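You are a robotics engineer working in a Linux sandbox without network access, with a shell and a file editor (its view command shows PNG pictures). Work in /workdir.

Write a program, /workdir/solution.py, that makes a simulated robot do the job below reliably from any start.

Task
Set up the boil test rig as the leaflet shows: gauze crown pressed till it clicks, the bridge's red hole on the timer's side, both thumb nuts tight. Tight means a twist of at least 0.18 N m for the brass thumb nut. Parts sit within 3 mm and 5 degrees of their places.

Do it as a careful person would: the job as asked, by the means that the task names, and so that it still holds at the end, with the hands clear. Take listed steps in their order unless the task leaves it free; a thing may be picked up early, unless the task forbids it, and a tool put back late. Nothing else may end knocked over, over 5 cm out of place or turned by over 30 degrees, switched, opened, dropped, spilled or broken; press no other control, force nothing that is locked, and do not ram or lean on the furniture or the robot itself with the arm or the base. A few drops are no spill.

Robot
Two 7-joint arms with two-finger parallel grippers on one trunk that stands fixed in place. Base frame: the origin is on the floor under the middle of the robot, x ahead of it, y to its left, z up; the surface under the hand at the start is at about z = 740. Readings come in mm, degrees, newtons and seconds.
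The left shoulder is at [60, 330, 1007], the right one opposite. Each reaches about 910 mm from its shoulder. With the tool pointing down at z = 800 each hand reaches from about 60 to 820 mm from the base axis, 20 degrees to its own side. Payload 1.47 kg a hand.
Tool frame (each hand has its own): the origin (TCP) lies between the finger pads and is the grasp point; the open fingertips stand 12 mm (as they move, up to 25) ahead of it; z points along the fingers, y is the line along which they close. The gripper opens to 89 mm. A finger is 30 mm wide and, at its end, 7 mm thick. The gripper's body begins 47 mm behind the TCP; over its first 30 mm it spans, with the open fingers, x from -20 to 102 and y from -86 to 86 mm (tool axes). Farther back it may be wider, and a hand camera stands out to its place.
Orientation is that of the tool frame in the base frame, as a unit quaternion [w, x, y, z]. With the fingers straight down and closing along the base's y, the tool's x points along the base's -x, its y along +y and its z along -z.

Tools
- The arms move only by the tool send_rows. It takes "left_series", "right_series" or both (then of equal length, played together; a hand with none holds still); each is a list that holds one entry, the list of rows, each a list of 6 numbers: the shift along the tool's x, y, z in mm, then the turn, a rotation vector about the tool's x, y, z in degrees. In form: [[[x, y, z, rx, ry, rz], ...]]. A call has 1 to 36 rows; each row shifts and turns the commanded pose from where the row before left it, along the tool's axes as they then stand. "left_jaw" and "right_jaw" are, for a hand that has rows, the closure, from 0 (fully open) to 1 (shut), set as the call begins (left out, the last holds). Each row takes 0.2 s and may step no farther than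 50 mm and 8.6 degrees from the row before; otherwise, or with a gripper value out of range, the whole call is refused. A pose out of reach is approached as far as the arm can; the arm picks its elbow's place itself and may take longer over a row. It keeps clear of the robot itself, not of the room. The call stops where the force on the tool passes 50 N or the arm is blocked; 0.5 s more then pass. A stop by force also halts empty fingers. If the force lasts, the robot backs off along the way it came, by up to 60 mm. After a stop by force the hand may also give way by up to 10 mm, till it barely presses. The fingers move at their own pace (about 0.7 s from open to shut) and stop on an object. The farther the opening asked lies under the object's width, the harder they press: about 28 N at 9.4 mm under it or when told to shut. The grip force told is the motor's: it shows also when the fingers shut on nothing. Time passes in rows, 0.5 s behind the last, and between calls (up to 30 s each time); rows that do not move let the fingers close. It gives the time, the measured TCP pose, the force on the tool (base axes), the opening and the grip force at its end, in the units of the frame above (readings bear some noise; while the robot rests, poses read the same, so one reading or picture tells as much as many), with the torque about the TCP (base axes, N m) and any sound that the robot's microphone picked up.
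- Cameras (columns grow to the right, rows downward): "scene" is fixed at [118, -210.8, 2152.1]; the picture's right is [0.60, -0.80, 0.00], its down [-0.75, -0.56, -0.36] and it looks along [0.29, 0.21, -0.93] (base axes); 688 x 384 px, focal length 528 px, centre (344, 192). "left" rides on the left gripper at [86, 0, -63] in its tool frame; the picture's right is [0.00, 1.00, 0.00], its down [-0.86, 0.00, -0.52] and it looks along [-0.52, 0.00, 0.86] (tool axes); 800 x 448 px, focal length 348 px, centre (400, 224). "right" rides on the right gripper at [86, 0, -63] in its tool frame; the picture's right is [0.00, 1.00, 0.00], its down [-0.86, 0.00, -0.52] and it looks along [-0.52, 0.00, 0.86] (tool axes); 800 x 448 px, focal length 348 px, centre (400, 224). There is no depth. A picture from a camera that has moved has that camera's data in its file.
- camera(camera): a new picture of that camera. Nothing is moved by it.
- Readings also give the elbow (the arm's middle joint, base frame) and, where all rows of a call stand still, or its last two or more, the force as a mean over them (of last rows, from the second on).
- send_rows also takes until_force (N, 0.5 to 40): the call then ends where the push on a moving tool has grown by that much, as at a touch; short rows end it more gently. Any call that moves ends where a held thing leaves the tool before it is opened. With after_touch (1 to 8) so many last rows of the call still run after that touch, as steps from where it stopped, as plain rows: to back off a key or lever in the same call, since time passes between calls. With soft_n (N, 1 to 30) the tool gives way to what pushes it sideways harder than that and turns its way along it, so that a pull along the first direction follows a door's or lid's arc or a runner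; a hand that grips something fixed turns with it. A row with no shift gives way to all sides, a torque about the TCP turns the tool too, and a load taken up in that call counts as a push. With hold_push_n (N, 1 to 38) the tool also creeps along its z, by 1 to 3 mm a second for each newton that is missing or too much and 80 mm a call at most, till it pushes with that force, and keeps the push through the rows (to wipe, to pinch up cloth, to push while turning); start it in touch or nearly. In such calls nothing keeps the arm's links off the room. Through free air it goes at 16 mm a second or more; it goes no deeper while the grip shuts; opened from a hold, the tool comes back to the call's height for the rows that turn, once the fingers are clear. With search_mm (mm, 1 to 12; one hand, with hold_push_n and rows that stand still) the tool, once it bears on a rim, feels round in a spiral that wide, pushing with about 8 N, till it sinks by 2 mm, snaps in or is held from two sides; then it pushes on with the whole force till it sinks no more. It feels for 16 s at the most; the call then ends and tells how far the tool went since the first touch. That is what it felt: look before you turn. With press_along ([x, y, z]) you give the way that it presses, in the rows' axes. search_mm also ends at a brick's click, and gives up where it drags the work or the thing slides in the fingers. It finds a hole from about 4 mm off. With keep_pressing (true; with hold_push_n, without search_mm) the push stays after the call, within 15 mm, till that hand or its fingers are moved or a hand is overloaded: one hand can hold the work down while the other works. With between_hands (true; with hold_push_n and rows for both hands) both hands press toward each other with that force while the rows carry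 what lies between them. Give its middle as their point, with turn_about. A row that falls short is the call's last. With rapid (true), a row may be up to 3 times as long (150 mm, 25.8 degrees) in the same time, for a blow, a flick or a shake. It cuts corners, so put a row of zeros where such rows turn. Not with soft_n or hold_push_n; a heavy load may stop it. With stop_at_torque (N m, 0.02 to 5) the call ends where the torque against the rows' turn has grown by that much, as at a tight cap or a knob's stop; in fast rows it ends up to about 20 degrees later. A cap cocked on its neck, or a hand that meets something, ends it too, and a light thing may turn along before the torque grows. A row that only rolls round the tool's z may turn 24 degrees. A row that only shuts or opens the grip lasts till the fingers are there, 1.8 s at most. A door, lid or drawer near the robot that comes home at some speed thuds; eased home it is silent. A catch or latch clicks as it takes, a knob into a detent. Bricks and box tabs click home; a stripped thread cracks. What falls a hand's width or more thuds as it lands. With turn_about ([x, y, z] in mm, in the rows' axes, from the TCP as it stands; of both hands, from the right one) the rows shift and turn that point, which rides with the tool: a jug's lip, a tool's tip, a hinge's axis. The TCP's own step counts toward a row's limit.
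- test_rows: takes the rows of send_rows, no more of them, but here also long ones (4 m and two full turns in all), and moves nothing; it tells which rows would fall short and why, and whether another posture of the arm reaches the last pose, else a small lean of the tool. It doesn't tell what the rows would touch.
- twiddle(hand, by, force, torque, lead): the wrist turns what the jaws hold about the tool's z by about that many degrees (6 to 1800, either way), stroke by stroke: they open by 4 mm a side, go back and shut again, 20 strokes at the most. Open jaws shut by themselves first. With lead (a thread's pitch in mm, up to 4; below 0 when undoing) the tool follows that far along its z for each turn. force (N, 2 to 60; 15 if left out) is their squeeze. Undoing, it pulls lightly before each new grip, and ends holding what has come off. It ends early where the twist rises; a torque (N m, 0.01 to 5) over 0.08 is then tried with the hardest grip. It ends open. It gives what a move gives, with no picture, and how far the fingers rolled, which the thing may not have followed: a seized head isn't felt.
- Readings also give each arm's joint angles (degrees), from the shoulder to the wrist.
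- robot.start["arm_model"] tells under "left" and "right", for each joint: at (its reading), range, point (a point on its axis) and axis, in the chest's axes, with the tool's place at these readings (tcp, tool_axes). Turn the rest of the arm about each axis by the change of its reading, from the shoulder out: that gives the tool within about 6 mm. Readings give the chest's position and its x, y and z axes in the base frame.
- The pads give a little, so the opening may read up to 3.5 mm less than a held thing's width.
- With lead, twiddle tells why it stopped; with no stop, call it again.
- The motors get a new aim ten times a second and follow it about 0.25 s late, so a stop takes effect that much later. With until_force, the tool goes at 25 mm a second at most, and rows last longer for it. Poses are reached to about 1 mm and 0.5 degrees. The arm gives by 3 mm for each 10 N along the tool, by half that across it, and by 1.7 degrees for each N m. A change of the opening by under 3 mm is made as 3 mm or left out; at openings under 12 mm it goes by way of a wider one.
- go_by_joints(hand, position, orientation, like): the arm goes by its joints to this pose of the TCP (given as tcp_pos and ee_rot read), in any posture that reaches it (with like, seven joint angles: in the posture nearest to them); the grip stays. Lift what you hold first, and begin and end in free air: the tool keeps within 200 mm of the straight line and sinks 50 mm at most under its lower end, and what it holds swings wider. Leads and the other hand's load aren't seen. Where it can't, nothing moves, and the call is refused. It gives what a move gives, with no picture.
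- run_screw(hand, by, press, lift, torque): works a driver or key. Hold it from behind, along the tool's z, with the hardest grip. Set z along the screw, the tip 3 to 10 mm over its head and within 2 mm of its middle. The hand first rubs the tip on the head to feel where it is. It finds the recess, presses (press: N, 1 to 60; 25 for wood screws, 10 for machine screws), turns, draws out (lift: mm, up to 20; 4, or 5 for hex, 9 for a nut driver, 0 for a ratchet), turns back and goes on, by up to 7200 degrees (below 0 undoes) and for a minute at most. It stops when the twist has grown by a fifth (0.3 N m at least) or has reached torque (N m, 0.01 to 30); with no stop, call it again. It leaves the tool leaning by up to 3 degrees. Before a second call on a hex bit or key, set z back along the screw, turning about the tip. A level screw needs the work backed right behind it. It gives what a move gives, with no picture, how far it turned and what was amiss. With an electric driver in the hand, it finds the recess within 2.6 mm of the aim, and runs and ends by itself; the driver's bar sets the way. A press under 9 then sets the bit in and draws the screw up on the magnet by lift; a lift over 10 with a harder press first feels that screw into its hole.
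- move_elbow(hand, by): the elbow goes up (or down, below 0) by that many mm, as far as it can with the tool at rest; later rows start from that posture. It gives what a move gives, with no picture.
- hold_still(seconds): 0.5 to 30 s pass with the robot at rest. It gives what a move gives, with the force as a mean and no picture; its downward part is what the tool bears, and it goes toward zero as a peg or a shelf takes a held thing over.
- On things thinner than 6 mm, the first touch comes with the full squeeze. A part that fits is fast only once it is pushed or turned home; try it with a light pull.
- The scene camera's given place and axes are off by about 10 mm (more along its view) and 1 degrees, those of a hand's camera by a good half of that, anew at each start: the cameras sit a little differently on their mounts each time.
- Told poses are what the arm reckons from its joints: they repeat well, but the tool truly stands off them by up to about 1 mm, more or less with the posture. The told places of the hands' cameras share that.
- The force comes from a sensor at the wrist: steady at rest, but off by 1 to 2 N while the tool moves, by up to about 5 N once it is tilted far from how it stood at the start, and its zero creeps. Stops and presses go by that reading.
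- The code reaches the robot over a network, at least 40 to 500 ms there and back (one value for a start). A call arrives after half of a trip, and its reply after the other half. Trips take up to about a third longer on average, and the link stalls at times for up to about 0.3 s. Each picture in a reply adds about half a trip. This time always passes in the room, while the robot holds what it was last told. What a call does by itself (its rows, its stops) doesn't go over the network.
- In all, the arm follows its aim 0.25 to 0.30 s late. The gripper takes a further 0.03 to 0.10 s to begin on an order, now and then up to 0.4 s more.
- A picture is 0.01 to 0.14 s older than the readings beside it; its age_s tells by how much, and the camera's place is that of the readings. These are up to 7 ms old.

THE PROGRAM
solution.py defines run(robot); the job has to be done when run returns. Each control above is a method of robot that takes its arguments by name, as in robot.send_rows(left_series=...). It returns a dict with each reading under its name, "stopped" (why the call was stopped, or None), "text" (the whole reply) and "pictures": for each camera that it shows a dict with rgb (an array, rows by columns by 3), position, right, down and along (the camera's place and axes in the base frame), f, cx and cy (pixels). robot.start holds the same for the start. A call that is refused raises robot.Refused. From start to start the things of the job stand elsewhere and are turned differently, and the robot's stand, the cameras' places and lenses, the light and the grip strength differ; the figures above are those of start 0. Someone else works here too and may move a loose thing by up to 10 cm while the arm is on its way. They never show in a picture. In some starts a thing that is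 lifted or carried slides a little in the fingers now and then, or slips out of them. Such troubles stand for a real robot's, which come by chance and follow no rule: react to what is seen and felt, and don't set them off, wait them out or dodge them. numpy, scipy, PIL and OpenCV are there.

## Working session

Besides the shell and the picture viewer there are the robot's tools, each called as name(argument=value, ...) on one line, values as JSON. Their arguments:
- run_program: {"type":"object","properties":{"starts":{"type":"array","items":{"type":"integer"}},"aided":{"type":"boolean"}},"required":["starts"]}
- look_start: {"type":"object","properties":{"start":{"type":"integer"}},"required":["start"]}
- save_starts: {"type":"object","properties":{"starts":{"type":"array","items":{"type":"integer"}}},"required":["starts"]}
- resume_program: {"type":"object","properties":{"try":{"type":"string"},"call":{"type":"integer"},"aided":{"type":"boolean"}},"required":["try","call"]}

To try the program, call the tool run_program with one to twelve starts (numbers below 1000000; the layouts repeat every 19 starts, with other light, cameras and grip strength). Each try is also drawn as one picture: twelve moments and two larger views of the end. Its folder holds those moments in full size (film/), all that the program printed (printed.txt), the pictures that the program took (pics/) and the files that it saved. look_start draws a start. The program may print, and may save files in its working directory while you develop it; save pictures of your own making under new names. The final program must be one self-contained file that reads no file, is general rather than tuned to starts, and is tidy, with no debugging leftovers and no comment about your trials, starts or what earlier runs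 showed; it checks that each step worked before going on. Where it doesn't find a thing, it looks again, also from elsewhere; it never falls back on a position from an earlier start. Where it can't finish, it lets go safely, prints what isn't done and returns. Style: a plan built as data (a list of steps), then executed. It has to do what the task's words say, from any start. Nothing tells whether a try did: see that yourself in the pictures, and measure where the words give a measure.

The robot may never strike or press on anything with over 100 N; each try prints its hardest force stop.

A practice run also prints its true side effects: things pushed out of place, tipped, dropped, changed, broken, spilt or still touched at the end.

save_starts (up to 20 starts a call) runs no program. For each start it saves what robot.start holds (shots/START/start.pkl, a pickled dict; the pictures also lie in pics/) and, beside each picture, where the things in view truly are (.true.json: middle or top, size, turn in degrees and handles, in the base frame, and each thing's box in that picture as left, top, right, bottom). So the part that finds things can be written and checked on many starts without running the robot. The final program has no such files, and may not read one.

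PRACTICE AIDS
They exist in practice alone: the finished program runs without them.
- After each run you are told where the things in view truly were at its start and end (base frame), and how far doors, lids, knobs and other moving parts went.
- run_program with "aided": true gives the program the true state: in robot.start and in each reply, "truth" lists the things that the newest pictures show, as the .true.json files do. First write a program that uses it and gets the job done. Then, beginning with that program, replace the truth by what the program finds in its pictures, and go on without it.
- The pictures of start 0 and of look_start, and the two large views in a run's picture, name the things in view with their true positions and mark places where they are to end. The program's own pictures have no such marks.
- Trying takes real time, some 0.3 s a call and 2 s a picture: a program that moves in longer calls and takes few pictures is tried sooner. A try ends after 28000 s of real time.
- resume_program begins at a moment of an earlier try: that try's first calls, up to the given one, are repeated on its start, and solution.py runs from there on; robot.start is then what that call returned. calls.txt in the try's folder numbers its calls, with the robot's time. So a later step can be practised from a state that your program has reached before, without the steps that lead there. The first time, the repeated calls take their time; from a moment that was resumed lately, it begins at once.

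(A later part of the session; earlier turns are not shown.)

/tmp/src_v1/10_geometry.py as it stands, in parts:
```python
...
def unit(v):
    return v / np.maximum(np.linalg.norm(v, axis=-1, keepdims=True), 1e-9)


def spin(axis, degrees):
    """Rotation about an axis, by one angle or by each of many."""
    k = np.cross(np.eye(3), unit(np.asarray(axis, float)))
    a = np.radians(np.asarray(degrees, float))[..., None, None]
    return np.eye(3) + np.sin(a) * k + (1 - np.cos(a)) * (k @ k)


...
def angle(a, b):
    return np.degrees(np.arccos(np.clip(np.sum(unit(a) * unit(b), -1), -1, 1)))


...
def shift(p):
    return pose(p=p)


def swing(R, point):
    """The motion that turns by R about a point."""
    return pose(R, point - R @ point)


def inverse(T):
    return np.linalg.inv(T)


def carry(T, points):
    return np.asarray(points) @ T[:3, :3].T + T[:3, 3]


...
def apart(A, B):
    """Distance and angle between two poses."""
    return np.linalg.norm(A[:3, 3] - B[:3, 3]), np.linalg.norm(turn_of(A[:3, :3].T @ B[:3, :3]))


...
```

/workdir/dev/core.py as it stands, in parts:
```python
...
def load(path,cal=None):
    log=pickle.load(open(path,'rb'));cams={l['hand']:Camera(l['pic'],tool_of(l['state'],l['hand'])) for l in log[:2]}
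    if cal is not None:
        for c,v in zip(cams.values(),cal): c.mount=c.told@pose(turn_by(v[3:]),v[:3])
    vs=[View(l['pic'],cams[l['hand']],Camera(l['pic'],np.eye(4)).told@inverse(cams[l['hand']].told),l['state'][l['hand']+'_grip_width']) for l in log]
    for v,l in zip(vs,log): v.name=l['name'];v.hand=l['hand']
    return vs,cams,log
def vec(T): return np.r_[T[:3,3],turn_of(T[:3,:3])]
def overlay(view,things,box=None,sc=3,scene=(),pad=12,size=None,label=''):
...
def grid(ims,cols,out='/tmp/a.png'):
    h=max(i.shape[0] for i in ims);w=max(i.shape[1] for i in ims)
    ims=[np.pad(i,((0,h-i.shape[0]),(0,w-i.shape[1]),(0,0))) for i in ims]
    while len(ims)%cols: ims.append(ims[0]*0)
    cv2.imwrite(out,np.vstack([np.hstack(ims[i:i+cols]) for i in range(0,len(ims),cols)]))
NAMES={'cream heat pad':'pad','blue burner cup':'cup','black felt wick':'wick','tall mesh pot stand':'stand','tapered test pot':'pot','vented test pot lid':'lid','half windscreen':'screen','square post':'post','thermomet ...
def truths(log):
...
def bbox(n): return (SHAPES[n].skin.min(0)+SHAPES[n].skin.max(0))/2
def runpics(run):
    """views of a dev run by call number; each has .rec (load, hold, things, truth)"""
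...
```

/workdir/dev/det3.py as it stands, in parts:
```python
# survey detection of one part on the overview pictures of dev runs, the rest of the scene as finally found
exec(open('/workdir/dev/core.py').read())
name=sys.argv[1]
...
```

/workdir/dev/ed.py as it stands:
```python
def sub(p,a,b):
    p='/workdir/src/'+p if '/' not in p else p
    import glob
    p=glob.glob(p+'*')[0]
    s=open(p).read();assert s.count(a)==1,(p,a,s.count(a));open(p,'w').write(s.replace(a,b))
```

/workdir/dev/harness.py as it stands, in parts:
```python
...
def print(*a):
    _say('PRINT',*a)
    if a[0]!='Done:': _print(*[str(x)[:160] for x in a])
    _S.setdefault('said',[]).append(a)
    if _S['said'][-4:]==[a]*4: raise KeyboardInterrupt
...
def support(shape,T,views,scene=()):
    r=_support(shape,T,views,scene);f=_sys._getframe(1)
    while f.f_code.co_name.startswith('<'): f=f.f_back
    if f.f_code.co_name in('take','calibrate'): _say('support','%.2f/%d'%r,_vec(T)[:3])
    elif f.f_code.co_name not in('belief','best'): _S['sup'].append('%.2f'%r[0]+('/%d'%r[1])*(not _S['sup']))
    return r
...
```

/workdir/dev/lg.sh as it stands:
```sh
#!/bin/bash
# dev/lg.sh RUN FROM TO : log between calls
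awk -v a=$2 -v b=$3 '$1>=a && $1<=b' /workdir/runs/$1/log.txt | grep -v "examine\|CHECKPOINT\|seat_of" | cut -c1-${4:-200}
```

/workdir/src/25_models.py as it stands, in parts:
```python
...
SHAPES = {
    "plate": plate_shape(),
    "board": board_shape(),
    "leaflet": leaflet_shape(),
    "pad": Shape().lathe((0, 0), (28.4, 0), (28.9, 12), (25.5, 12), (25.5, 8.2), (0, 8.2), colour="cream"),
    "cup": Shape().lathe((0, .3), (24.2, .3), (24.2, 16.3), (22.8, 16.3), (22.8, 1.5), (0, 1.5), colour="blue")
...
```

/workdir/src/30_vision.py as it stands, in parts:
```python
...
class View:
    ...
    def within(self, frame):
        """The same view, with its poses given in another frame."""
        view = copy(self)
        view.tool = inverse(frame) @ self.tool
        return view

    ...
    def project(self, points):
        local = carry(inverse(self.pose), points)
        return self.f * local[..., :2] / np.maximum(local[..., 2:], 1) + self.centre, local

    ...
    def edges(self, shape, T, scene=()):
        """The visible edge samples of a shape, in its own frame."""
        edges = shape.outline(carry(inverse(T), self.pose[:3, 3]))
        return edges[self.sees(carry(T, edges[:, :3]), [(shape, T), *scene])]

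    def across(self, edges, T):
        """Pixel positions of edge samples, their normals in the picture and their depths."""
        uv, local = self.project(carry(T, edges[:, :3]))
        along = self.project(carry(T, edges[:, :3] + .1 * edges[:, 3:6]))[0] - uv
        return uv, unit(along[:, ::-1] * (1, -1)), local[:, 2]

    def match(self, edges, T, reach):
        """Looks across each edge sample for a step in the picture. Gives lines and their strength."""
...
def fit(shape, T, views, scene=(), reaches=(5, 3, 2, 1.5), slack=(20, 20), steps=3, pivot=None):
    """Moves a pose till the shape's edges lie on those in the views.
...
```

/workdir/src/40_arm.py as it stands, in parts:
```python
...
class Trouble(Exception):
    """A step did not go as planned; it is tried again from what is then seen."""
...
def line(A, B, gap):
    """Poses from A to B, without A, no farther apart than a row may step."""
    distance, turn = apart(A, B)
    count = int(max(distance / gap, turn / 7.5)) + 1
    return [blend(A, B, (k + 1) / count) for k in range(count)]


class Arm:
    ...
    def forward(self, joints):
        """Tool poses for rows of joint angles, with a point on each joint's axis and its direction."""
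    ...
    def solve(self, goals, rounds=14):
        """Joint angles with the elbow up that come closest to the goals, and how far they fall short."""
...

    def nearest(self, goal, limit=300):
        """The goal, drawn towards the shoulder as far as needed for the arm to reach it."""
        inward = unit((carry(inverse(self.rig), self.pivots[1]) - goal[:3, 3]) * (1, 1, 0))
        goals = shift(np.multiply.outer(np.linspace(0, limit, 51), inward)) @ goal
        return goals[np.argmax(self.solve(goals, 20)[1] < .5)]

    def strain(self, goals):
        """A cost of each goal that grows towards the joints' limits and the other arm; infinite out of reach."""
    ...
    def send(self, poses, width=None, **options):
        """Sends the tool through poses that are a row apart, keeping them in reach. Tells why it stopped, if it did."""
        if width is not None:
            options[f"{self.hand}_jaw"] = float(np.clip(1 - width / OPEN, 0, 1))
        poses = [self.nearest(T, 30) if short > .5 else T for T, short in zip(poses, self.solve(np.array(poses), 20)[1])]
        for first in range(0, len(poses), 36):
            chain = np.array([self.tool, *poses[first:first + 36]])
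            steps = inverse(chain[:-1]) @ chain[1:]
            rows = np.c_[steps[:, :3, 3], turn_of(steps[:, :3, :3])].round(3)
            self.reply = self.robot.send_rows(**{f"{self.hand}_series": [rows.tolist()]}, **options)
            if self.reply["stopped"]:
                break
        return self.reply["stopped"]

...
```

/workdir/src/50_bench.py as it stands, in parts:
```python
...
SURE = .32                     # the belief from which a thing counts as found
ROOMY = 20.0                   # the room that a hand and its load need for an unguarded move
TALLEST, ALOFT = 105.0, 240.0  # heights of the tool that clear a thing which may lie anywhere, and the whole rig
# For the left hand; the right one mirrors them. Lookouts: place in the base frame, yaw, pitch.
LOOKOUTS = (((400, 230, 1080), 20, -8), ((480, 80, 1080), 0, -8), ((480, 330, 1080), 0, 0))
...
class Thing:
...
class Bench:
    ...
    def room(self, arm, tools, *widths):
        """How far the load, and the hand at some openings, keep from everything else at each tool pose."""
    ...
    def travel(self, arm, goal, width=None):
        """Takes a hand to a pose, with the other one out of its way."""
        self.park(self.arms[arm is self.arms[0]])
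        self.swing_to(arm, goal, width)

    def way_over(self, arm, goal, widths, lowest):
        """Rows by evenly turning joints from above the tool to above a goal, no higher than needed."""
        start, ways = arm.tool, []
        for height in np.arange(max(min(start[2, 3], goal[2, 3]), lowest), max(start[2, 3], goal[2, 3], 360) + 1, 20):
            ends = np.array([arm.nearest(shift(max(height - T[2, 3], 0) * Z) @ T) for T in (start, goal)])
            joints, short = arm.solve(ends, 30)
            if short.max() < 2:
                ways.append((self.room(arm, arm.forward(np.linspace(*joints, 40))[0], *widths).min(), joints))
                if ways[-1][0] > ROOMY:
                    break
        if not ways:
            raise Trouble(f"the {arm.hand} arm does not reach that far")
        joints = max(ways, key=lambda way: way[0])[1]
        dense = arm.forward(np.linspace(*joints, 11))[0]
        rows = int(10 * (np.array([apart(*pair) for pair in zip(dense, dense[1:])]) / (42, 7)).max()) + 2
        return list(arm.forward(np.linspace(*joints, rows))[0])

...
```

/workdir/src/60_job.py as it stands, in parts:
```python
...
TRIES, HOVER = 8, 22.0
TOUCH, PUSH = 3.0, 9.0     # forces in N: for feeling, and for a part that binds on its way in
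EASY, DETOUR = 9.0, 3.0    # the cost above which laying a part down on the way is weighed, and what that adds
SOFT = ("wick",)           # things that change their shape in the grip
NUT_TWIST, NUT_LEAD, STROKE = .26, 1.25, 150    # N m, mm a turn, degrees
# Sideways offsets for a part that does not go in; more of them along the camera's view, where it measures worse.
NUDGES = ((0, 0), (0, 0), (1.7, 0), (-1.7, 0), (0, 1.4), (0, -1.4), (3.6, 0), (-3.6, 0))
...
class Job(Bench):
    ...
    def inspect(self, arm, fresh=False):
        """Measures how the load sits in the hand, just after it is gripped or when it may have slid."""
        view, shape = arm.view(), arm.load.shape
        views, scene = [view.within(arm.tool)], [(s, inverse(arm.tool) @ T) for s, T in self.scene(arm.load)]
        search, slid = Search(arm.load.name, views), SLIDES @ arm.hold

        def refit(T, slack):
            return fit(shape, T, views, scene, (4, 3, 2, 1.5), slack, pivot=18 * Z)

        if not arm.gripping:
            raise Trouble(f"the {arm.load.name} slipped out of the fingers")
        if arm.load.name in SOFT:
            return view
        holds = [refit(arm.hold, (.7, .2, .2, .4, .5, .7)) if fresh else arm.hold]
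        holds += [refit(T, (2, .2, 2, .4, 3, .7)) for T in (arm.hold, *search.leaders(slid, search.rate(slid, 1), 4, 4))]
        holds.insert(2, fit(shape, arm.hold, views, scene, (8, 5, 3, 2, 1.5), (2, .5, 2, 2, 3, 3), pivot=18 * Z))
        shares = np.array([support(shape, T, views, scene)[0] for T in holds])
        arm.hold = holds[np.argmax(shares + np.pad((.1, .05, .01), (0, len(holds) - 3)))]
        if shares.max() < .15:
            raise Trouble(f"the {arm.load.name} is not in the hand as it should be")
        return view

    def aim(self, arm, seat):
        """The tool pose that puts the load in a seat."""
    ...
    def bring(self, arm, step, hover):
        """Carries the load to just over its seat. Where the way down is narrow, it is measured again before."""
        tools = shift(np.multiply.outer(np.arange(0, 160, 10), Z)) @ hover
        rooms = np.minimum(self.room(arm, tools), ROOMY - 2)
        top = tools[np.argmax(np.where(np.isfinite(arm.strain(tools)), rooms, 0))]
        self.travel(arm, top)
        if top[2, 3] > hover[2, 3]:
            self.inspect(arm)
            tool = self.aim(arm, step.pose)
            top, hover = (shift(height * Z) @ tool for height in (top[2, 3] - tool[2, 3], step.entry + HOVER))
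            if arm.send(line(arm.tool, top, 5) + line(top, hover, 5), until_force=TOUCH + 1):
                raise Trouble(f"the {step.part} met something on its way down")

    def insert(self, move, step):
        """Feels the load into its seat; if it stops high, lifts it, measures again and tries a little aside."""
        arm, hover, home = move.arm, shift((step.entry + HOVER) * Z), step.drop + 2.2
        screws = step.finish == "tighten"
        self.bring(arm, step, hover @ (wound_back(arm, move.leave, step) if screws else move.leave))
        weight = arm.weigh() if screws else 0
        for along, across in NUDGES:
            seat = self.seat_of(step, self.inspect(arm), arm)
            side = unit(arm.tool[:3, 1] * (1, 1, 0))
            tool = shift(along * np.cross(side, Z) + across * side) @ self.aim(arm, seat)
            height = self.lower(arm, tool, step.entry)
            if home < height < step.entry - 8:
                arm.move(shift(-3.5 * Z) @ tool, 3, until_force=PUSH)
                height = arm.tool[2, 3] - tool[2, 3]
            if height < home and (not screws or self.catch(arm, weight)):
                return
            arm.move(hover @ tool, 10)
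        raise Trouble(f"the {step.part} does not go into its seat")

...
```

```bash
cd /workdir; cat > /tmp/e1.py <<'EOF'
exec(open('/workdir/dev/ed.py').read())
sub('40','''    def nearest(self, goal, limit=300):
        """The goal, drawn towards the shoulder as far as needed for the arm to reach it."""
        inward = unit((carry(inverse(self.rig), self.pivots[1]) - goal[:3, 3]) * (1, 1, 0))
        goals = shift(np.multiply.outer(np.linspace(0, limit, 51), inward)) @ goal
''','''    def nearest(self, goal, lean=0, limit=300):
        """The goal, leaned outward and then drawn towards the shoulder, as far as needed for the arm to reach it."""
        inward = unit((carry(inverse(self.rig), self.pivots[1]) - goal[:3, 3]) * (1, 1, 0))
        leaned = swing(spin(np.cross(Z, inward), np.arange(lean + 1)), goal[:3, 3]) @ goal
        goals = np.vstack([leaned, shift(np.multiply.outer(np.arange(0, limit, 6), inward)) @ leaned[-1]])
''')
sub('40','self.nearest(T, 30) if short','self.nearest(T, limit=36) if short')
sub('50','''            ends = np.array([arm.nearest(shift(max(height - T[2, 3], 0) * Z) @ T) for T in (start, goal)])
            joints, short = arm.solve(ends, 30)
            if short.max() < 2:
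                ways.append((self.room(arm, arm.forward(np.linspace(*joints, 40))[0], *widths).min(), joints))
''','''            ends = np.array([arm.nearest(shift(max(height - T[2, 3], 0) * Z) @ T, LEAN) for T in (start, goal)])
            joints, short = arm.solve(ends, 30)
            if short.max() < 2:
                legs = [self.room(arm, np.array([T, *line(T, end, 12)]), *widths) for T, end in zip((start, goal), ends)]
                narrowest = [leg.min() + max(ROOMY + 4 - leg[0], 0) for leg in legs]
                ways.append((min(*narrowest, *self.room(arm, arm.forward(np.linspace(*joints, 40))[0], *widths)), joints))
''')
sub('50','''ROOMY = 20.0                   # the room that a hand and its load need for an unguarded move
''','''ROOMY = 20.0                   # the room that a hand and its load need for an unguarded move
LEAN = 24                      # how far a hand may lean to get higher where it is at the end of its reach
''')
sub('60','''        tools = shift(np.multiply.outer(np.arange(0, 160, 10), Z)) @ hover
        rooms = np.minimum(self.room(arm, tools), ROOMY - 2)
        top = tools[np.argmax(np.where(np.isfinite(arm.strain(tools)), rooms, 0))]
        self.travel(arm, top)
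        if top[2, 3] > hover[2, 3]:
            self.inspect(arm)
            tool = self.aim(arm, step.pose)
            top, hover = (shift(height * Z) @ tool for height in (top[2, 3] - tool[2, 3], step.entry + HOVER))
            if arm.send(line(arm.tool, top, 5) + line(top, hover, 5), until_force=TOUCH + 1):
                raise Trouble(f"the {step.part} met something on its way down")
''','''        def shaft(foot):
            return np.array([arm.nearest(shift(height * Z) @ foot, LEAN, 0) for height in range(0, 160, 5)])

        tools = shaft(hover)
        top = np.argmax(np.where(np.isfinite(arm.strain(tools)), np.minimum(self.room(arm, tools), ROOMY - 2), 0))
        self.travel(arm, tools[top])
        if top:
            self.inspect(arm)
            tools = shaft(shift((step.entry + HOVER) * Z) @ self.aim(arm, step.pose))
            if arm.send(line(arm.tool, tools[top], 5) + list(tools[top - 1::-1]), until_force=TOUCH + 1):
                raise Trouble(f"the {step.part} met something on its way down")
''')
EOF
python3 /tmp/e1.py; dev/lg.sh 024_start4 293 400 170 | head -120
```

```text
 293 < check <screen [-38.9 -0.1 44.3] t0> off 1.1 0.4 err[-0.1 0.6 1.3] t0/0 0.35/257 0.22 0.35 0.25 0.35 0.53 0.61
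 293 PRINT Done: near windscreen in the groove
 293 > do 'left post in i' [766s/917s]
 300 . r go_by_joints p [-29.1 -345.5 239.7] F [-0.7 -0.1 0.1] w 88.8 0.0
 302 < locate True <post [-85.4 -324.8 69.5] t0>err[0.3 0.8 -0.2] t0/0
 302 > take Move(right post c0.4 w14 p-8 lean8/8 seat) [792s/933s]
 304 support 0.51/107 [-85.6 -325.5 -10. ]
 305 . r until_force=5 p [-85.6 -326.2 120.1] F [-0.7 -0.1 0.3] w 26.4 0.1
 306 . r right_jaw=0.96 p [-85.6 -326.4 120.4] F [-0.3 -0.2 0.4] w 13.9 27.6
 307 < inspect [0.3 -0.2 131.1 -179.4 0.2 -13.1] err[0.2 -1.6 -0.9] t1/0 0.52/71 0.58 0.58 0.38 0.50 0.37 0.53
 308 . r until_force=12 p [-85.8 -326.7 166. ] F [-0.6 -0.4 -0.8] w 13.9 27.7
 309 < inspect [0.3 -0.2 131.1 -179.4 0.2 -13.1] err[-0. -1.9 -1.3] t1/0 0.64/82 0.66 0.68 0.45 0.27 0.23 0.56
 309 > insert Move(right post c0.4 w14 p-8 lean8/8 seat) 'left post in i' [808s/946s]
 311 < inspect [0.3 -0.2 131.4 -179.3 0.1 -14.7] err[-3.3 -0.2 -0.9] t1/0 0.55/82 0.63 0.62 0.48 0.56 0.61 0.34
 312 . r until_force=3.0 p [0.6 95.2 158.2] F [-0.2 0.1 0. ] w 13.9 27.7 stopped in row 9 TOUCH
 312 < lower 26.80 
 314 < inspect [0.3 -0.2 131.4 -179.3 0.1 -14.7] err[-2.7 0.7 -1.1] t0/2 0.63/80 0.65 0.66 0.55 0.43 0.63 0.60
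 315 . r until_force=3.0 p [0.5 94.5 158.1] F [-0.4 -0.1 0.3] w 13.9 27.7 stopped in row 8 TOUCH
 315 < lower 26.70 
 317 < inspect [0.3 -0.2 131.4 -179.3 0.1 -14.7] err[-3. 0.9 -1.2] t0/2 0.63/80 0.64 0.64 0.30 0.62 0.60 0.45
 318 . r until_force=3.0 p [-0.8 94.7 157.9] F [-0.2 -0.1 0.3] w 13.9 27.6 stopped in row 8 TOUCH
 318 < lower 26.50 
 320 < inspect [0.3 -0.2 131.4 -179.3 0.1 -14.7] err[-2.9 0.4 -1.4] t0/2 0.63/80 0.64 0.65 0.52 0.65 0.60 0.36
 321 . r until_force=3.0 p [2.2 95. 158.4] F [-0.3 -0.2 0.8] w 13.9 27.2 stopped in row 8 TOUCH
 321 < lower 27.00 
 323 < inspect [0.3 -0.2 131.4 -179.3 0.1 -14.7] err[-3.5 0.4 -1.3] t1/1 0.63/80 0.65 0.68 0.59 0.29 0.64 0.26
 324 . r until_force=3.0 p [0.1 93.4 158.2] F [-0.3 -0.1 0.3] w 13.9 27.9 stopped in row 8 TOUCH
 324 < lower 26.80 
 326 < inspect [0.3 -0.2 131.4 -179.3 0.1 -14.7] err[-2.7 0.9 -2. ] t0/2 0.61/80 0.61 0.62 0.62 0.60 0.56 0.52
 327 . r until_force=3.0 p [-0.1 96.8 158.1] F [-0.2 -0.1 0.7] w 13.9 27.5 stopped in row 8 TOUCH
 327 < lower 26.70 
 329 < inspect [0.3 -0.2 131.4 -179.3 0.1 -14.7] err[-3. 0.3 -1.5] t0/1 0.61/80 0.63 0.63 0.59 0.56 0.35 0.59
 330 . r until_force=3.0 p [-3.8 95.1 155.6] F [-1.4 -0.2 -0.2] w 13.9 27.1 stopped in row 9 TOUCH
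 330 < lower 24.20 
 332 < inspect [0.3 -0.2 131.4 -179.3 0.1 -14.7] err[-3.4 0.4 -1.3] t0/2 0.62/80 0.63 0.64 0.64 0.47 0.49 0.54
 333 . r until_force=3.0 p [4. 95.4 158.3] F [-0.6 -0.2 0.6] w 13.9 27.2 stopped in row 8 TOUCH
 333 < lower 26.90 
 334 PRINT left post in its socket: the post does not go into its seat
 334 > lay right [0.2 -209.7 121.4 -122.5 -122.3 -10. ] 13.90 [854s/994s]
 336 . r until_force=3.0 p [0. -210.1 120.5] F [-0.8 -0.4 0. ] w 13.9 27.6 stopped in row 14 TOUCH
 336 < lower 5.10 
 337 . r right_jaw=0.7 p [0.1 -210. 120.4] F [-0.8 -0.3 0.4] w 27.1 0.0
 344 < locate True <post [0.8 -204.6 69.5] t0>err[0.3 1.2 -0.2] t0/0
 344 > take Move(right post c0.4 w14 p-8 lean8/8 seat) [882s/1018s]
 346 support 0.51/118 [0.6 -206.2 -10. ]
 347 . r until_force=5 p [0.4 -207.2 119.7] F [-0.5 -0.1 0.1] w 26.9 0.0
 348 . r right_jaw=0.96 p [0.2 -207.4 119.6] F [-0.5 -0.4 0. ] w 13.9 26.9
 349 < inspect [0. -1.3 131.6 123.3 -123.4 8.2] err[-0.2 -2.4 -2.3] t1/0 0.66/79 0.75 0.75 0.41 0.39 0.59 0.57
 350 . r until_force=12 p [0.6 -207.1 165.6] F [-0.7 -0.2 -0.3] w 13.9 26.8
 351 < inspect [0. -1.3 131.6 123.3 -123.4 8.2] err[0.2 -2.1 -2.3] t1/0 0.72/86 0.75 0.75 0.58 0.75 0.66 0.72
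 351 > insert Move(right post c0.4 w14 p-8 lean8/8 seat) 'left post in i' [900s/1032s]
 353 < inspect [0. -1.3 131.6 123.3 -123.4 8.2] err[-2. -0.1 -1.7] t0/0 0.58/86 0.63 0.64 0.63 0.64 0.62 0.56
 354 . r until_force=3.0 p [0.9 95.4 154.7] F [-0.9 -0.4 -0.4] w 13.9 26.3 stopped in row 9 TOUCH
 354 < lower 23.03 
 356 < inspect [-0. -2.2 133. 123.5 -123.5 8. ] err[-3.5 0.4 -3.7] t0/1 0.59/86 0.65 0.65 0.66 0.66 0.63 0.59
 357 . r until_force=3.0 p [1.7 95.7 155. ] F [-1.2 -0.1 -0.2] w 13.9 27.3 stopped in row 10 TOUCH
 357 < lower 21.95 
 359 < inspect [-0. -2.2 133. 123.5 -123.5 8. ] err[-3.1 0.9 -4. ] t0/1 0.64/89 0.65 0.65 0.61 0.65 0.55 0.54
 360 . r until_force=3.0 p [0.4 95.2 130.5] F [-1.4 -0.1 1.3] w 13.9 27.0
 360 < lower -2.55 
 361 . r right_jaw=0.7 p [0.4 95.2 130.5] F [-0.7 -0.5 0.3] w 27.1 0.2
 366 < check <post [1. 94.7 79.5] t0> off 1.0 2.6 err[1. 0.5 -0.2] t0/0 0.59/301 0.31 0.18 0.11 0.09 0.09 0.12
 366 PRINT Done: left post in its socket
 366 > do 'right post in ' [934s/1063s]
 368 . r go_by_joints p [-78.2 -267.4 239.4] F [-0.8 -0.4 0. ] w 88.8 0.0
 374 < locate True <post [-85. -254.8 69.5] t0>err[0.5 0.9 -0.2] t0/0
 374 > take Move(right post c0.1 w14 p-0 lean0/0 seat) [954s/1077s]
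 376 support 0.48/137 [-85.7 -255. -10. ]
 377 . r until_force=5 p [-85.6 -254.7 120. ] F [-0.6 -0.2 0.4] w 26.9 0.0
 378 . r right_jaw=0.96 p [-85.6 -254.8 120.3] F [-0.7 -0.3 0.5] w 13.9 26.7
 379 < inspect [-1.4 0.1 131. -0.2 -178.6 -0.1] err[-2.6 0.6 -0.8] t1/0 0.54/88 0.60 0.47 0.37 0.51 0.39 0.22
 380 . r until_force=12 p [-85.7 -254.8 165.2] F [-0.8 -0.2 -0.6] w 13.9 27.2
 381 < inspect [-1.4 0.1 131. -0.2 -178.6 -0.1] err[-2.6 -0.4 -0.9] t1/0 0.65/100 0.69 0.67 0.48 0.50 0.29 0.30
 381 > insert Move(right post c0.1 w14 p-0 lean0/0 seat) 'right post in ' [968s/1091s]
 383 < inspect [-1.4 0.1 131. -0.2 -178.6 -0.1] err[-2.6 1.2 -0.7] t2/0 0.68/100 0.70 0.71 0.50 0.52 0.50 0.64
 384 . r until_force=3.0 p [1.7 -94.7 158.2] F [-0.6 -0.2 0.4] w 13.9 26.8 stopped in row 8 TOUCH
 384 < lower 27.21 
 386 < inspect [-1.4 0.1 131. -0.2 -178.6 -0.1] err[-3. 0.5 -1.2] t0/1 0.66/100 0.69 0.69 0.42 0.46 0.67 0.54
 387 . r until_force=3.0 p [2.1 -95.2 158.2] F [-0.8 -0.3 0.7] w 13.9 27.4 stopped in row 8 TOUCH
 387 < lower 27.21 
 389 < inspect [-1.4 0.1 131. -0.2 -178.6 -0.1] err[-2.6 1.3 -0.9] t0/1 0.66/100 0.70 0.70 0.51 0.60 0.30 0.69
 390 . r until_force=3.0 p [0.5 -95.3 158.1] F [-1. -0.4 0.7] w 13.9 27.1 stopped in row 7 TOUCH
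 390 < lower 27.11 
 392 < inspect [-1.2 0.2 131.1 -0.1 -178.1 0.1] err[-3.4 0.7 -1.1] t0/2 0.63/100 0.70 0.70 0.44 0.54 0.68 0.52
 393 . r until_force=3.0 p [3.5 -94.8 158.1] F [-0.7 -0.4 0.5] w 13.9 27.1 stopped in row 8 TOUCH
 393 < lower 27.00 
 395 < inspect [-1.2 0.2 131.1 -0.1 -178.1 0.1] err[-2.9 1.1 -0.9] t0/1 0.68/98 0.68 0.69 0.72 0.48 0.54 0.53
 396 . r until_force=3.0 p [1.7 -96.6 158.4] F [-0.6 -0.2 0.4] w 13.9 26.7 stopped in row 8 TOUCH
 396 < lower 27.30 
 398 < inspect [-1.2 0.2 131.1 -0.1 -178.1 0.1] err[-3.6 0.5 -1.5] t0/2 0.68/98 0.69 0.67 0.69 0.66 0.63 0.43
 399 . r until_force=3.0 p [1.6 -93.6 158.2] F [-0.8 0.1 0.7] w 13.9 27.6 stopped in row 8 TOUCH
 399 < lower 27.10 
```

```bash
cd /workdir; ls runs | tr '\n' ' '; cat > /tmp/pw.py <<'EOF'
exec(open('dev/core.py').read())
ims=[]
for run in sorted(glob.glob('runs/0[12]*/pics.pkl')):
    name=run.split('/')[1]
    try: P=runpics(name)
    except Exception as e: continue
    prev=None
    for r in P.recs:
        if r['load']=='post' and prev!='post':
            v=P[r['n']];T=r['tool']@r['hold']
            ts=[t for t in r['truth'] if t['name']=='square post']
            c=carry(r['rig']@T,(0,0,78.5));t=min(ts,key=lambda t:np.linalg.norm(c-t['centre']))
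            sh=SHAPES['post'];sc=[(SHAPES[n],U) for n,U,l in r['things'] if not(n=='post' and apart(U,T)[0]<10)]
            T2=fit(sh,T,[v],sc,(3,2,1.5),(1,1,.1,.03,.03,.5))
            E=v.edges(sh,T2,sc);f,nrm,st,off=v.match(E,T2,1.5);uv,nn,dep=v.across(E,T2)
            ax=v.project(carry(T2,E[:,:3]*(0,0,1)))[0];sg=np.sign(((uv-ax)*nrm).sum(1))
            m=(abs(E[:,5])>.9)&(st>.6)
            out=[]
            for sx in (-1,1):
                for sy in (-1,1):
                    k=m&(np.sign(E[:,0])==sx)&(np.sign(E[:,1])==sy)
                    if k.sum()>3: out.append('%d%d n%d %.2fpx %.2fmm'%(sx,sy,k.sum(),np.median((off*sg)[k]),np.median((off*sg*dep/v.f)[k])))
            print(name,r['n'],r['hand'][0],'err',(c-t['centre']).round(1),t['size'] if 'size' in t else '',*out,sep=' | ')
            ims.append(overlay(v,[(sh,T2)],scene=sc,size=300,label=name+' %d'%r['n']))
        prev=r['load']
grid(ims[-8:],4)
EOF
OMP_NUM_THREADS=1 python3 /tmp/pw.py | head -40
```

```text
002_start0 003_start0 004_start2 005_start2 006_start1 006_start10 006_start5 007_start0 007_start11 007_start12 007_start13 007_start14 007_start2 007_start3 007_start4 007_start6 007_start7 007_start8 007_start9 008_start15 008_start16 008_start17 008_start18 009_start13 009_start8 009_start9 010_start7 011_start7 012_start0 012_start10 012_start13 012_start4 013_start4 014_start0 014_start10 014_start13 014_start4 015_start10 016_start10 017_start0 017_start10 017_start2 017_start4 017_start5 017_start6 017_start7 017_start8 018_start10 018_start2 018_start5 018_start6 019_start6 020_start10 021_start10 022_start10 023_start10 024_start0 024_start4 024_start7 024_start8 011_start7 | 285 | r | err | [-0.2 -0.9 -0.2] | [14.0, 14.0, 158.0] | 1-1 n63 -0.04px -0.02mm | 11 n59 -0.05px -0.02mm
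011_start7 | 307 | r | err | [ 1.5 -0.3 -0.7] | [14.0, 14.0, 158.0] | 1-1 n78 -0.54px -0.22mm | 11 n53 0.30px 0.15mm
014_start0 | 336 | r | err | [-0.1 -1.2 -1. ] | [14.0, 14.0, 158.0] | -11 n41 0.15px 0.08mm | 11 n43 0.33px 0.15mm
014_start0 | 358 | r | err | [-1.  -0.5 -1. ] | [14.0, 14.0, 158.0] | -11 n48 -0.08px -0.04mm | 11 n49 -0.06px -0.03mm
014_start13 | 320 | r | err | [-0.4  0.3 -0.8] | [14.0, 14.0, 158.0] | -1-1 n50 -0.02px -0.01mm | 1-1 n28 0.56px 0.29mm | 11 n8 -0.52px -0.13mm
014_start13 | 371 | r | err | [-1.   0.1 -0.8] | [14.0, 14.0, 158.0] | -1-1 n34 -0.07px -0.03mm | -11 n43 -0.03px -0.02mm
018_start10 | 335 | r | err | [ 0.4 -0.3 -0.3] | [14.0, 14.0, 158.0] | -1-1 n51 0.06px 0.03mm | 1-1 n33 0.61px 0.12mm
018_start10 | 357 | r | err | [-0.2 -0.1 -0.3] | [14.0, 14.0, 158.0] | 1-1 n41 0.02px 0.01mm | 11 n44 -0.03px -0.01mm
018_start2 | 313 | r | err | [-0.9  0.8 -0.3] | [14.0, 14.0, 158.0] | -11 n51 -0.01px -0.00mm | 11 n49 0.01px 0.00mm
018_start2 | 335 | r | err | [-0.3  0.9 -0.3] | [14.0, 14.0, 158.0] | -1-1 n40 0.02px 0.01mm | 1-1 n47 -0.01px -0.00mm
018_start5 | 310 | r | err | [-0.4 -0.4 -0.4] | [14.0, 14.0, 158.0] | -1-1 n40 -0.03px -0.01mm | 1-1 n35 -0.10px -0.04mm
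018_start5 | 333 | r | err | [-2.   1.  -0.4] | [14.0, 14.0, 158.0] | -1-1 n41 -0.04px -0.02mm | -11 n41 0.03px 0.01mm
018_start6 | 329 | r | err | [-0.   0.  -0.4] | [14.0, 14.0, 158.0] | -1-1 n44 0.04px 0.02mm | 1-1 n35 0.17px 0.07mm
018_start6 | 351 | r | err | [ 0.   0.  -0.4] | [14.0, 14.0, 158.0] | -1-1 n40 0.03px 0.01mm | 1-1 n37 -0.09px -0.04mm
024_start0 | 321 | r | err | [-0.4  0.4 -1.9] | [14.0, 14.0, 158.0] | -1-1 n48 0.07px 0.04mm | 1-1 n45 0.11px 0.05mm
024_start0 | 348 | r | err | [-0.6 -0.3 -0.9] | [14.0, 14.0, 158.0] | -1-1 n46 -0.21px -0.09mm | -11 n46 -0.08px -0.04mm
024_start4 | 307 | r | err | [ 0.2  0.4 -0.2] | [14.0, 14.0, 158.0] | 1-1 n42 -0.34px -0.15mm | 11 n41 -0.16px -0.07mm
024_start4 | 349 | r | err | [-0.1 -0.7 -0.2] | [14.0, 14.0, 158.0] | -1-1 n53 -0.24px -0.11mm | 1-1 n52 -0.20px -0.10mm
024_start4 | 379 | r | err | [-0.5  0.6 -0.2] | [14.0, 14.0, 158.0] | -1-1 n34 -0.15px -0.06mm | -11 n44 -0.14px -0.06mm
024_start4 | 421 | r | err | [-0.1  0.9 -0.2] | [14.0, 14.0, 158.0] | 1-1 n53 -0.18px -0.10mm | 11 n50 -0.22px -0.11mm
024_start8 | 347 | r | err | [-0.1 -0.2 -0. ] | [14.0, 14.0, 158.0] | -11 n39 0.05px 0.02mm | 11 n41 0.08px 0.03mm
024_start8 | 373 | r | err | [ 0.4 -0.4 -0. ] | [14.0, 14.0, 158.0] | -1-1 n38 0.03px 0.01mm | 1-1 n42 0.01px 0.00mm
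```

```bash
cd /workdir; grep -h "< calibrate" runs/024_start*/log.txt | cut -c1-220; cat > /tmp/pw2.py <<'EOF'
exec(open('dev/core.py').read())
for run in sorted(glob.glob('runs/0[12]*/pics.pkl')):
    name=run.split('/')[1]
    if name<'012': continue
    try: P=runpics(name)
    except Exception as e: continue
    prev=None
    for r in P.recs:
        if r['load']=='post' and prev!='post':
            v=P[r['n']];T=r['tool']@r['hold']
            sh=SHAPES['post'];sc=[(SHAPES[n],U) for n,U,l in r['things'] if not(n=='post' and apart(U,T)[0]<10)]
            T2=fit(sh,T,[v],sc,(3,2,1.5),(1,1,.1,.03,.03,.5));out=[]
            for g in (.5,1,1.5,2.2):
                v.tones=cv2.GaussianBlur(((v.rgb.astype('f4')+8)/263)**g*320,(0,0),.6)
                E=v.edges(sh,T2,sc);f,nrm,st,off=v.match(E,T2,2);uv,nn,dep=v.across(E,T2)
                ax=v.project(carry(T2,E[:,:3]*(0,0,1)))[0];sg=np.sign(((uv-ax)*nrm).sum(1))
                m=(abs(E[:,5])>.9)&(st>.6)
                out.append('%.2f'%(13.6+sum(np.median((off*sg*dep/v.f)[m&(sg*np.sign(nrm[:,0])==s)]) for s in(1,-1))))
            print(name,r['n'],r['hand'][0],*out,sep=' | ')
        prev=r['load']
EOF
OMP_NUM_THREADS=1 python3 /tmp/pw2.py 2>&1| head -40
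```

```text
  25 < calibrate (View View View View View) [664.4 49.7 761.6 0. 0. -0. ] [2.2 0.6 -11.1 -0.2 -0.7 0.6] 0.59/1390 0.53 0.60 0.62 0.62 0.23 0.62
  62 < calibrate (View View View View View) [665.1 49.3 761.7 0. 0. -0. ] [-1.8 -1.7 -4.1 0.3 -0. -0.1] 0.56/1182 0.58 0.61 0.65 0.65 0.52 0.70
  29 < calibrate (View View View View View) [665.2 -99.2 762.3 0. 0. 0.1] [-3.3 -2.5 -3.6 0.6 -0.3 0. ] 0.51/1129 0.51 0.44 0.50 0.50 0.50 0.54
  62 < calibrate (View View View View View) [664.6 -99.4 761.5 0. 0. 0.1] [8.8 2.6 -5.6 -0.1 -0.4 -0.3] 0.53/1241 0.54 0.54 0.55 0.55 0.50 0.62
  29 < calibrate (View View View View View) [615.2 -49.8 762.1 0. 0. 0.1] [-1.1 7.4 -3.3 0.1 0.4 0.2] 0.54/1394 0.55 0.59 0.59 0.59 0.48 0.62
  66 < calibrate (View View View View View) [615.2 -49. 761.7 0. 0. 0.1] [1.6 -1.9 -3.1 -0.6 -0.1 -0.2] 0.45/1398 0.45 0.46 0.46 0.46 0.46 0.52
  29 < calibrate (View View View View View) [565.6 0.4 762.5 0. 0. 0.1] [1.5 2.1 12.1 0.2 0.4 -0. ] 0.56/1451 0.58 0.58 0.56 0.56 0.37 0.61
  66 < calibrate (View View View View View) [565.2 0.3 761.7 0. 0. -0.1] [0.1 -0.2 12.8 0. 0.8 -0.3] 0.50/1458 0.50 0.48 0.46 0.46 0.36 0.61
014_start0 | 336 | r | 13.81 | 13.78 | 13.74 | 14.22
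014_start0 | 358 | r | 13.54 | 13.60 | 13.64 | 13.72
014_start13 | 320 | r | 13.87 | 13.91 | 13.69 | 13.62
014_start13 | 371 | r | 13.55 | 13.72 | 13.86 | 13.94
018_start10 | 335 | r | 13.84 | 13.76 | 14.35 | 14.29
018_start10 | 357 | r | 13.66 | 13.76 | 13.85 | 13.97
018_start2 | 313 | r | 13.61 | 13.62 | 13.70 | 13.86
018_start2 | 335 | r | 13.62 | 13.66 | 13.67 | 13.71
018_start5 | 310 | r | 13.57 | 13.71 | 13.88 | 14.10
018_start5 | 333 | r | 13.60 | 13.80 | 13.97 | 14.20
018_start6 | 329 | r | 13.63 | 13.76 | 13.81 | 13.87
018_start6 | 351 | r | 13.58 | 13.66 | 13.75 | 13.92
024_start0 | 321 | r | 13.70 | 13.77 | 13.78 | 13.81
024_start0 | 348 | r | 13.47 | 13.56 | 13.62 | 13.72
024_start4 | 307 | r | 13.39 | 13.53 | 13.68 | 13.87
024_start4 | 349 | r | 13.39 | 13.58 | 13.75 | 13.97
024_start4 | 379 | r | 13.51 | 13.67 | 13.84 | 14.08
024_start4 | 421 | r | 13.39 | 13.62 | 13.85 | 14.08
024_start8 | 347 | r | 13.66 | 13.80 | 13.87 | 13.97
024_start8 | 373 | r | 13.62 | 13.75 | 13.86 | 13.96
```

```bash
cd /workdir; cat > /tmp/sl.py <<'EOF'
exec(open('dev/core.py').read())
np.set_printoptions(precision=1)
for run in sorted(glob.glob('runs/0[12]*/pics.pkl')):
    name=run.split('/')[1]
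    if name<'012': continue
    recs=pickle.load(open(run,'rb'));prev=None
    for r in recs:
        cur=None
        if r['load'] and r['truth']:
            T=r['rig']@r['tool'];c=carry(T@r['hold'],bbox(r['load']))
            ts=[t for t in r['truth'] if NAMES.get(t['name'])==r['load']]
            if ts:
                t=min(ts,key=lambda t:np.linalg.norm(c-t['centre']));cur=(r['load'],carry(inverse(T),t['centre']),t['tilt'],r['n'],T)
                if prev and prev[0]==cur[0] and np.linalg.norm(prev[1]-cur[1])>2.6:
                    print(name,prev[3],r['n'],cur[0],'at',prev[1],'d',cur[1]-prev[1],'tilt',prev[2],cur[2],'g',-T[2,:3].round(2)*10,'moved %.0f'%apart(T,prev[4])[0],'esterr',carry(inverse(T),c)-cur[1])
        prev=cur
EOF
OMP_NUM_THREADS=1 python3 /tmp/sl.py 2>&1| head -70 | cut -c1-200
```

```text
014_start0 254 256 screen at [-10.2  31.5  55.7] d [-7.7 -1.1 -1.8] tilt 1 11 g [ 1.4 -0.   9.9] moved 148 esterr [7.5 1.2 3. ]
014_start0 405 407 nut at [-90.4 -36.9  22.9] d [-0.1 -0.1 30.6] tilt 0 0 g [ 0.  0. 10.] moved 31 esterr [ 90.2  37.1 -30.3]
014_start0 407 409 nut at [-90.5 -37.1  53.5] d [ 11.2 203.7 166.8] tilt 0 0 g [ 0.  -0.1 10. ] moved 298 esterr [  79.  -166.6 -197.2]
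014_start13 416 418 nut at [-132.7  -26.7   23.7] d [-0.1 -0.7 30.4] tilt 0 0 g [-0. -0. 10.] moved 31 esterr [132.4  27.4 -31. ]
014_start13 418 420 nut at [-132.8  -27.4   54.1] d [ -6.3 143.4 166. ] tilt 0 0 g [-0.  0. 10.] moved 300 esterr [ 138.7 -116.  -196.9]
018_start5 429 431 nut at [ 254.1 -130.3 -145.2] d [ 0.3 -0.7 30.8] tilt 0 0 g [ 0.3 -0.  10. ] moved 31 esterr [-254.5  131.1  137.6]
018_start5 431 433 nut at [ 254.4 -131.  -114.4] d [-203.6  -53.9  171.9] tilt 0 0 g [ 0.4 -0.  10. ] moved 278 esterr [-52.1 185.  -33.4]
018_start6 400 402 nut at [ -58.9 -245.    34.8] d [-0.9 -0.5 30.5] tilt 0 0 g [-0.  -0.1 10. ] moved 31 esterr [ 59.4 245.4 -41.5]
018_start6 402 404 nut at [ -59.8 -245.6   65.3] d [-188.6  311.4  168.1] tilt 0 0 g [-0.  0. 10.] moved 322 esterr [ 247.2  -66.  -209.1]
023_start10 625 628 timer at [-12.9   0.5  23.1] d [-1.  -1.8  2.8] tilt 0 3 g [-7.1 -0.   7. ] moved 92 esterr [ 2.7  0.5 -3.4]
024_start0 252 254 screen at [-21.7  37.   59.6] d [-6.8  1.1 -4.1] tilt 0 8 g [ 0.7  0.  10. ] moved 121 esterr [ 7.2 -0.3  4. ]
024_start0 393 395 nut at [-90.3 -39.6  22.4] d [-0.4  0.4 29.8] tilt 0 0 g [-0.  0. 10.] moved 30 esterr [ 90.6  39.2 -29.7]
024_start0 395 398 nut at [-90.7 -39.2  52.2] d [-50.7 -81.  168.9] tilt 0 0 g [-0. -0. 10.] moved 299 esterr [ 140.2  120.3 -197.6]
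024_start8 272 274 lid at [ 0.1  0.3 24.4] d [ 0.7 -0.5  2.9] tilt 0 0 g [1.4 0.  9.9] moved 407 esterr [-0.4  0.4 -3.1]
024_start8 480 483 nut at [-0.6 -0.3 23.4] d [189.8   1.5  37. ] tilt 1 0 g [ 0. -0. 10.] moved 225 esterr [-190.2   -0.9  -37. ]
```

```bash
cd /workdir; cat > /tmp/e2.py <<'EOF'
exec(open('/workdir/dev/ed.py').read())
sub('60','''        holds = [refit(arm.hold, (.7, .2, .2, .4, .5, .7)) if fresh else arm.hold]
''','''        holds, trust = [refit(arm.hold, (.7, .2, .2, .4, .5, .7)) if fresh else arm.hold], .1
        if arm.load.name in SLENDER:
            holds, trust = [refit(arm.hold, (.1, .3, 3, .4, .03, .7))], .17
''')
sub('60','np.pad((.1, .05, .01), (0','np.pad((trust, .05, .01), (0')
sub('60','''SOFT = ("wick",)           # things that change their shape in the grip
''','''SOFT = ("wick",)           # things that change their shape in the grip
SLENDER = ("post",)        # things that hang plumb, and whose outline tells their distance poorly
''')
sub('60','if home < height < step.entry - 8:','if home < height < .9 * step.entry - 1:')
EOF
python3 /tmp/e2.py; cat > dev/ins.py <<'EOF'
"""replay inspect offline: dev/ins.py NAME RUN..."""
exec(open('dev/core.py').read())
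np.set_printoptions(precision=1)
for run in sys.argv[2:]:
    P=runpics(run);prev=None;out=[]
    class A:
        gripping=True
        def view(s): return s.v
    a=A();j=Job.__new__(Job)
    for r in P.recs:
        if r['load']==sys.argv[1]:
            fresh=prev!=r['load']
            if fresh: a.hold=r['hold'];out.append('\n %s %d:'%(run,r['n']))
            a.v=P[r['n']];a.tool=r['tool'];j.things=[Thing(n,U) for n,U,l in r['things']]
            if fresh: k=min((i for i,t in enumerate(j.things) if t.name==r['load']),key=lambda i:apart(j.things[i].pose,a.tool@a.hold)[0])
            a.load=j.things[k]
            try: j.inspect(a,fresh)
            except Trouble as e: out.append('TROUBLE')
            T=r['rig']@a.tool;c=carry(T@a.hold,bbox(r['load']));ts=[t for t in r['truth'] if NAMES.get(t['name'])==r['load']]
            if ts:
                t=min(ts,key=lambda t:np.linalg.norm(c-t['centre']))
                out.append('%s t%.1f/%d'%(re.sub(' +',' ',str((c-t['centre'])@T[:3,:3])),angle((T@a.hold)[:3,2],Z),t['tilt']))
        prev=r['load']
    print(*out,end='')
print()
EOF
sed -i '1s/.*/import re/' dev/ins.py; OMP_NUM_THREADS=1 python3 dev/ins.py post 024_start4 024_start0 024_start8 018_start10 018_start2 018_start5 018_start6 2>&1 | cut -c1-260 | head -30
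```

```text
 024_start4 307: [-1.7 0.2 0.7] t0.6/0 [-2. -0. 0.9] t0.6/0 [-2.4 0.2 0. ] t0.4/0 [-1.8 -0.8 0.8] t1.1/2 [-2.2 -0.9 0.9] t0.9/2 [-2.1 -0.4 0.9] t0.8/2 [-2.7 -0.4 0.8] t0.7/1 [-2.1 -0.9 1.8] t1.3/2 [-2.3 -0.3 1.5] t0.7/1 [-2.7 -0.4 1.5] t1.4/2 
 024_start4 349: [-2.7 -0.1 1.9] t0.6/0 [-2.4 0.3 2. ] t0.6/0 [-2.3 0. 1.7] t0.4/0 [-3.2 -0.4 2.5] t0.2/1 [-2.8 -0.9 2.7] t0.3/1 
 024_start4 379: [-2.6 -0.8 0.8] t1.2/0 [-2.6 0.3 1.1] t1.1/0 [-2.6 -1.2 0.9] t1.6/0 [-3. -0.5 1.4] t0.4/1 [-2.6 -1.2 0.9] t0.2/1 [-3.2 -0.7 1.2] t0.2/2 [-2.7 -1.1 1.3] t0.2/1 [-3.4 -0.5 1.5] t0.6/2 [-2.6 0.1 1.2] t0.6/2 [-3. -0.6 1.5] t0.5/2 
 024_start4 421: [-2.2 -0.9 2.7] t0.6/0 [-2.2 -1. 2.6] t0.6/0 [-3.2 -1.1 2.7] t0.5/0 [-3.1 0.2 3.1] t0.4/1 [-2.4 -0.5 2.7] t0.2/1
 024_start0 321: [-1.1 0.4 1.5] t0.2/0 [-1.6 0. 1.7] t0.2/0 [-1.8 0.7 2.8] t0.2/0 [-1.7 0.2 2. ] t0.2/0 
 024_start0 348: [0.2 0.5 0.3] t0.0/0 [0.3 0.4 0.4] t0.0/0 [0.5 0.3 0.2] t0.0/0
 024_start8 347: [-0.1 0.4 -0. ] t0.4/0 [ 0.1 0.3 -0.4] t0.5/0 [-0.8 -0.4 -0.7] t0.4/0 
 024_start8 373: [ 0.4 0.6 -0.2] t0.2/0 [ 0.2 0.5 -0.8] t0.2/0 [-0.2 -0.1 -0.3] t0.3/0
 018_start10 335: [-0.4 0.1 0.6] t0.5/0 [-0. 0.4 0.7] t0.6/0 [0.1 0.3 1.4] t0.5/1 
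 018_start10 357: [-0.1 -0.4 0.4] t0.4/0 [-0.2 -0.6 0.8] t0.3/0 [-0.3 -0.8 -0.8] t0.4/0 [-0.7 -0.2 -0.8] t0.5/1 [ 0.2 -0. -0.9] t0.4/1
 018_start2 313: [-0.8 0.7 0. ] t0.1/0 [-0.8 0.3 -0. ] t0.2/0 [-0.8 -0.4 -0. ] t0.1/0 
 018_start2 335: [-0.3 -0.9 0.7] t0.1/0 [-0.2 -0.7 -0.2] t0.2/0 [-0.4 -1.4 0.1] t0.1/0
 018_start5 310: [-0.4 0.2 0.8] t0.3/0 [-1.4 -0.7 0.4] t0.3/0 [-1.2 0.4 0. ] t0.3/0 
 018_start5 333: [-2. -0.9 0.5] t0.1/0 [-1.7 0.5 0.4] t0.1/0 [-2.5 -1. -0.1] t0.2/0 [-2.2 -0.3 -1.3] t0.7/1 [-2.3 -0.4 -1. ] t1.0/1 [-2.3 -0.6 -0.1] t0.8/1 [-2.1 -0.3 -1.3] t0.9/1 [-1.8 -0.4 -0.7] t0.9/1 [-2.2 -0.5 -0.9] t0.5/0
 018_start6 329: [-0.1 -0.1 0.2] t0.2/0 [-0.1 -0.1 0.5] t0.3/0 [-0.1 0.5 0.5] t0.5/1 
 018_start6 351: [0. 0.1 0.9] t0.1/0 [ 0.3 -0.4 1. ] t0.0/0 [-0.6 -0.6 0.5] t0.4/0
```

```bash
cd /workdir; cat > /tmp/t.py <<'EOF'
exec(open('dev/core.py').read())
P=runpics('024_start4');ims=[]
for n in (307,349,379,421):
    v=P[n];r=v.rec;sh=SHAPES['post'];vs=[v.within(r['tool'])];H=r['hold']
    sc=[(SHAPES[k],inverse(r['tool'])@U) for k,U,l in r['things'] if not(k=='post' and apart(U,r['tool']@H)[0]<10)]
    for sl in ((.1, .3, 3, .4, .03, .7),(2, .2, 2, .4, 3, .7)):
        T=fit(sh,H,vs,sc,(4,3,2,1.5),sl,pivot=18*Z);print(n,vec(inverse(H))[:3],vec(T@inverse(H)),support(sh,T,vs,sc))
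        ims.append(overlay(vs[0],[(sh,T)],scene=sc,size=400,label='%d'%n))
grid(ims,4)
EOF
OMP_NUM_THREADS=1 python3 /tmp/t.py
```

```text
307 [ -1.38   0.   130.38] [-0.01  0.06 -0.84  0.07 -0.    0.02] (np.float64(0.4467953060332256), np.float64(68.0))
307 [ -1.38   0.   130.38] [-1.74 -0.19  0.46 -0.14 -0.35 -0.13] (np.float64(0.5838050009407876), np.float64(73.33333333333333))
349 [  0.     0.72 129.58] [-0.03 -0.09  0.04 -0.08 -0.01 -0.05] (np.float64(0.6218062407066136), np.float64(79.66666666666666))
349 [  0.     0.72 129.58] [-2.29  0.    1.79  0.    0.4  -0.01] (np.float64(0.7536386419595482), np.float64(86.66666666666666))
379 [ -0.58   0.   130.28] [-0.01 -0.12  0.48  0.23 -0.   -0.11] (np.float64(0.4567427198221739), np.float64(89.66666666666666))
379 [ -0.58   0.   130.28] [-0.83 -0.1   0.66  0.08 -1.44 -0.11] (np.float64(0.6008780322730707), np.float64(90.66666666666666))
421 [ -0.03   0.   129.79] [-0.02 -0.23  0.5   0.01 -0.   -0.07] (np.float64(0.5428244021551939), np.float64(102.0))
421 [ -0.03   0.   129.79] [-2.62 -0.02  2.47  0.02  0.53 -0.02] (np.float64(0.7447551778842967), np.float64(107.33333333333333))
```

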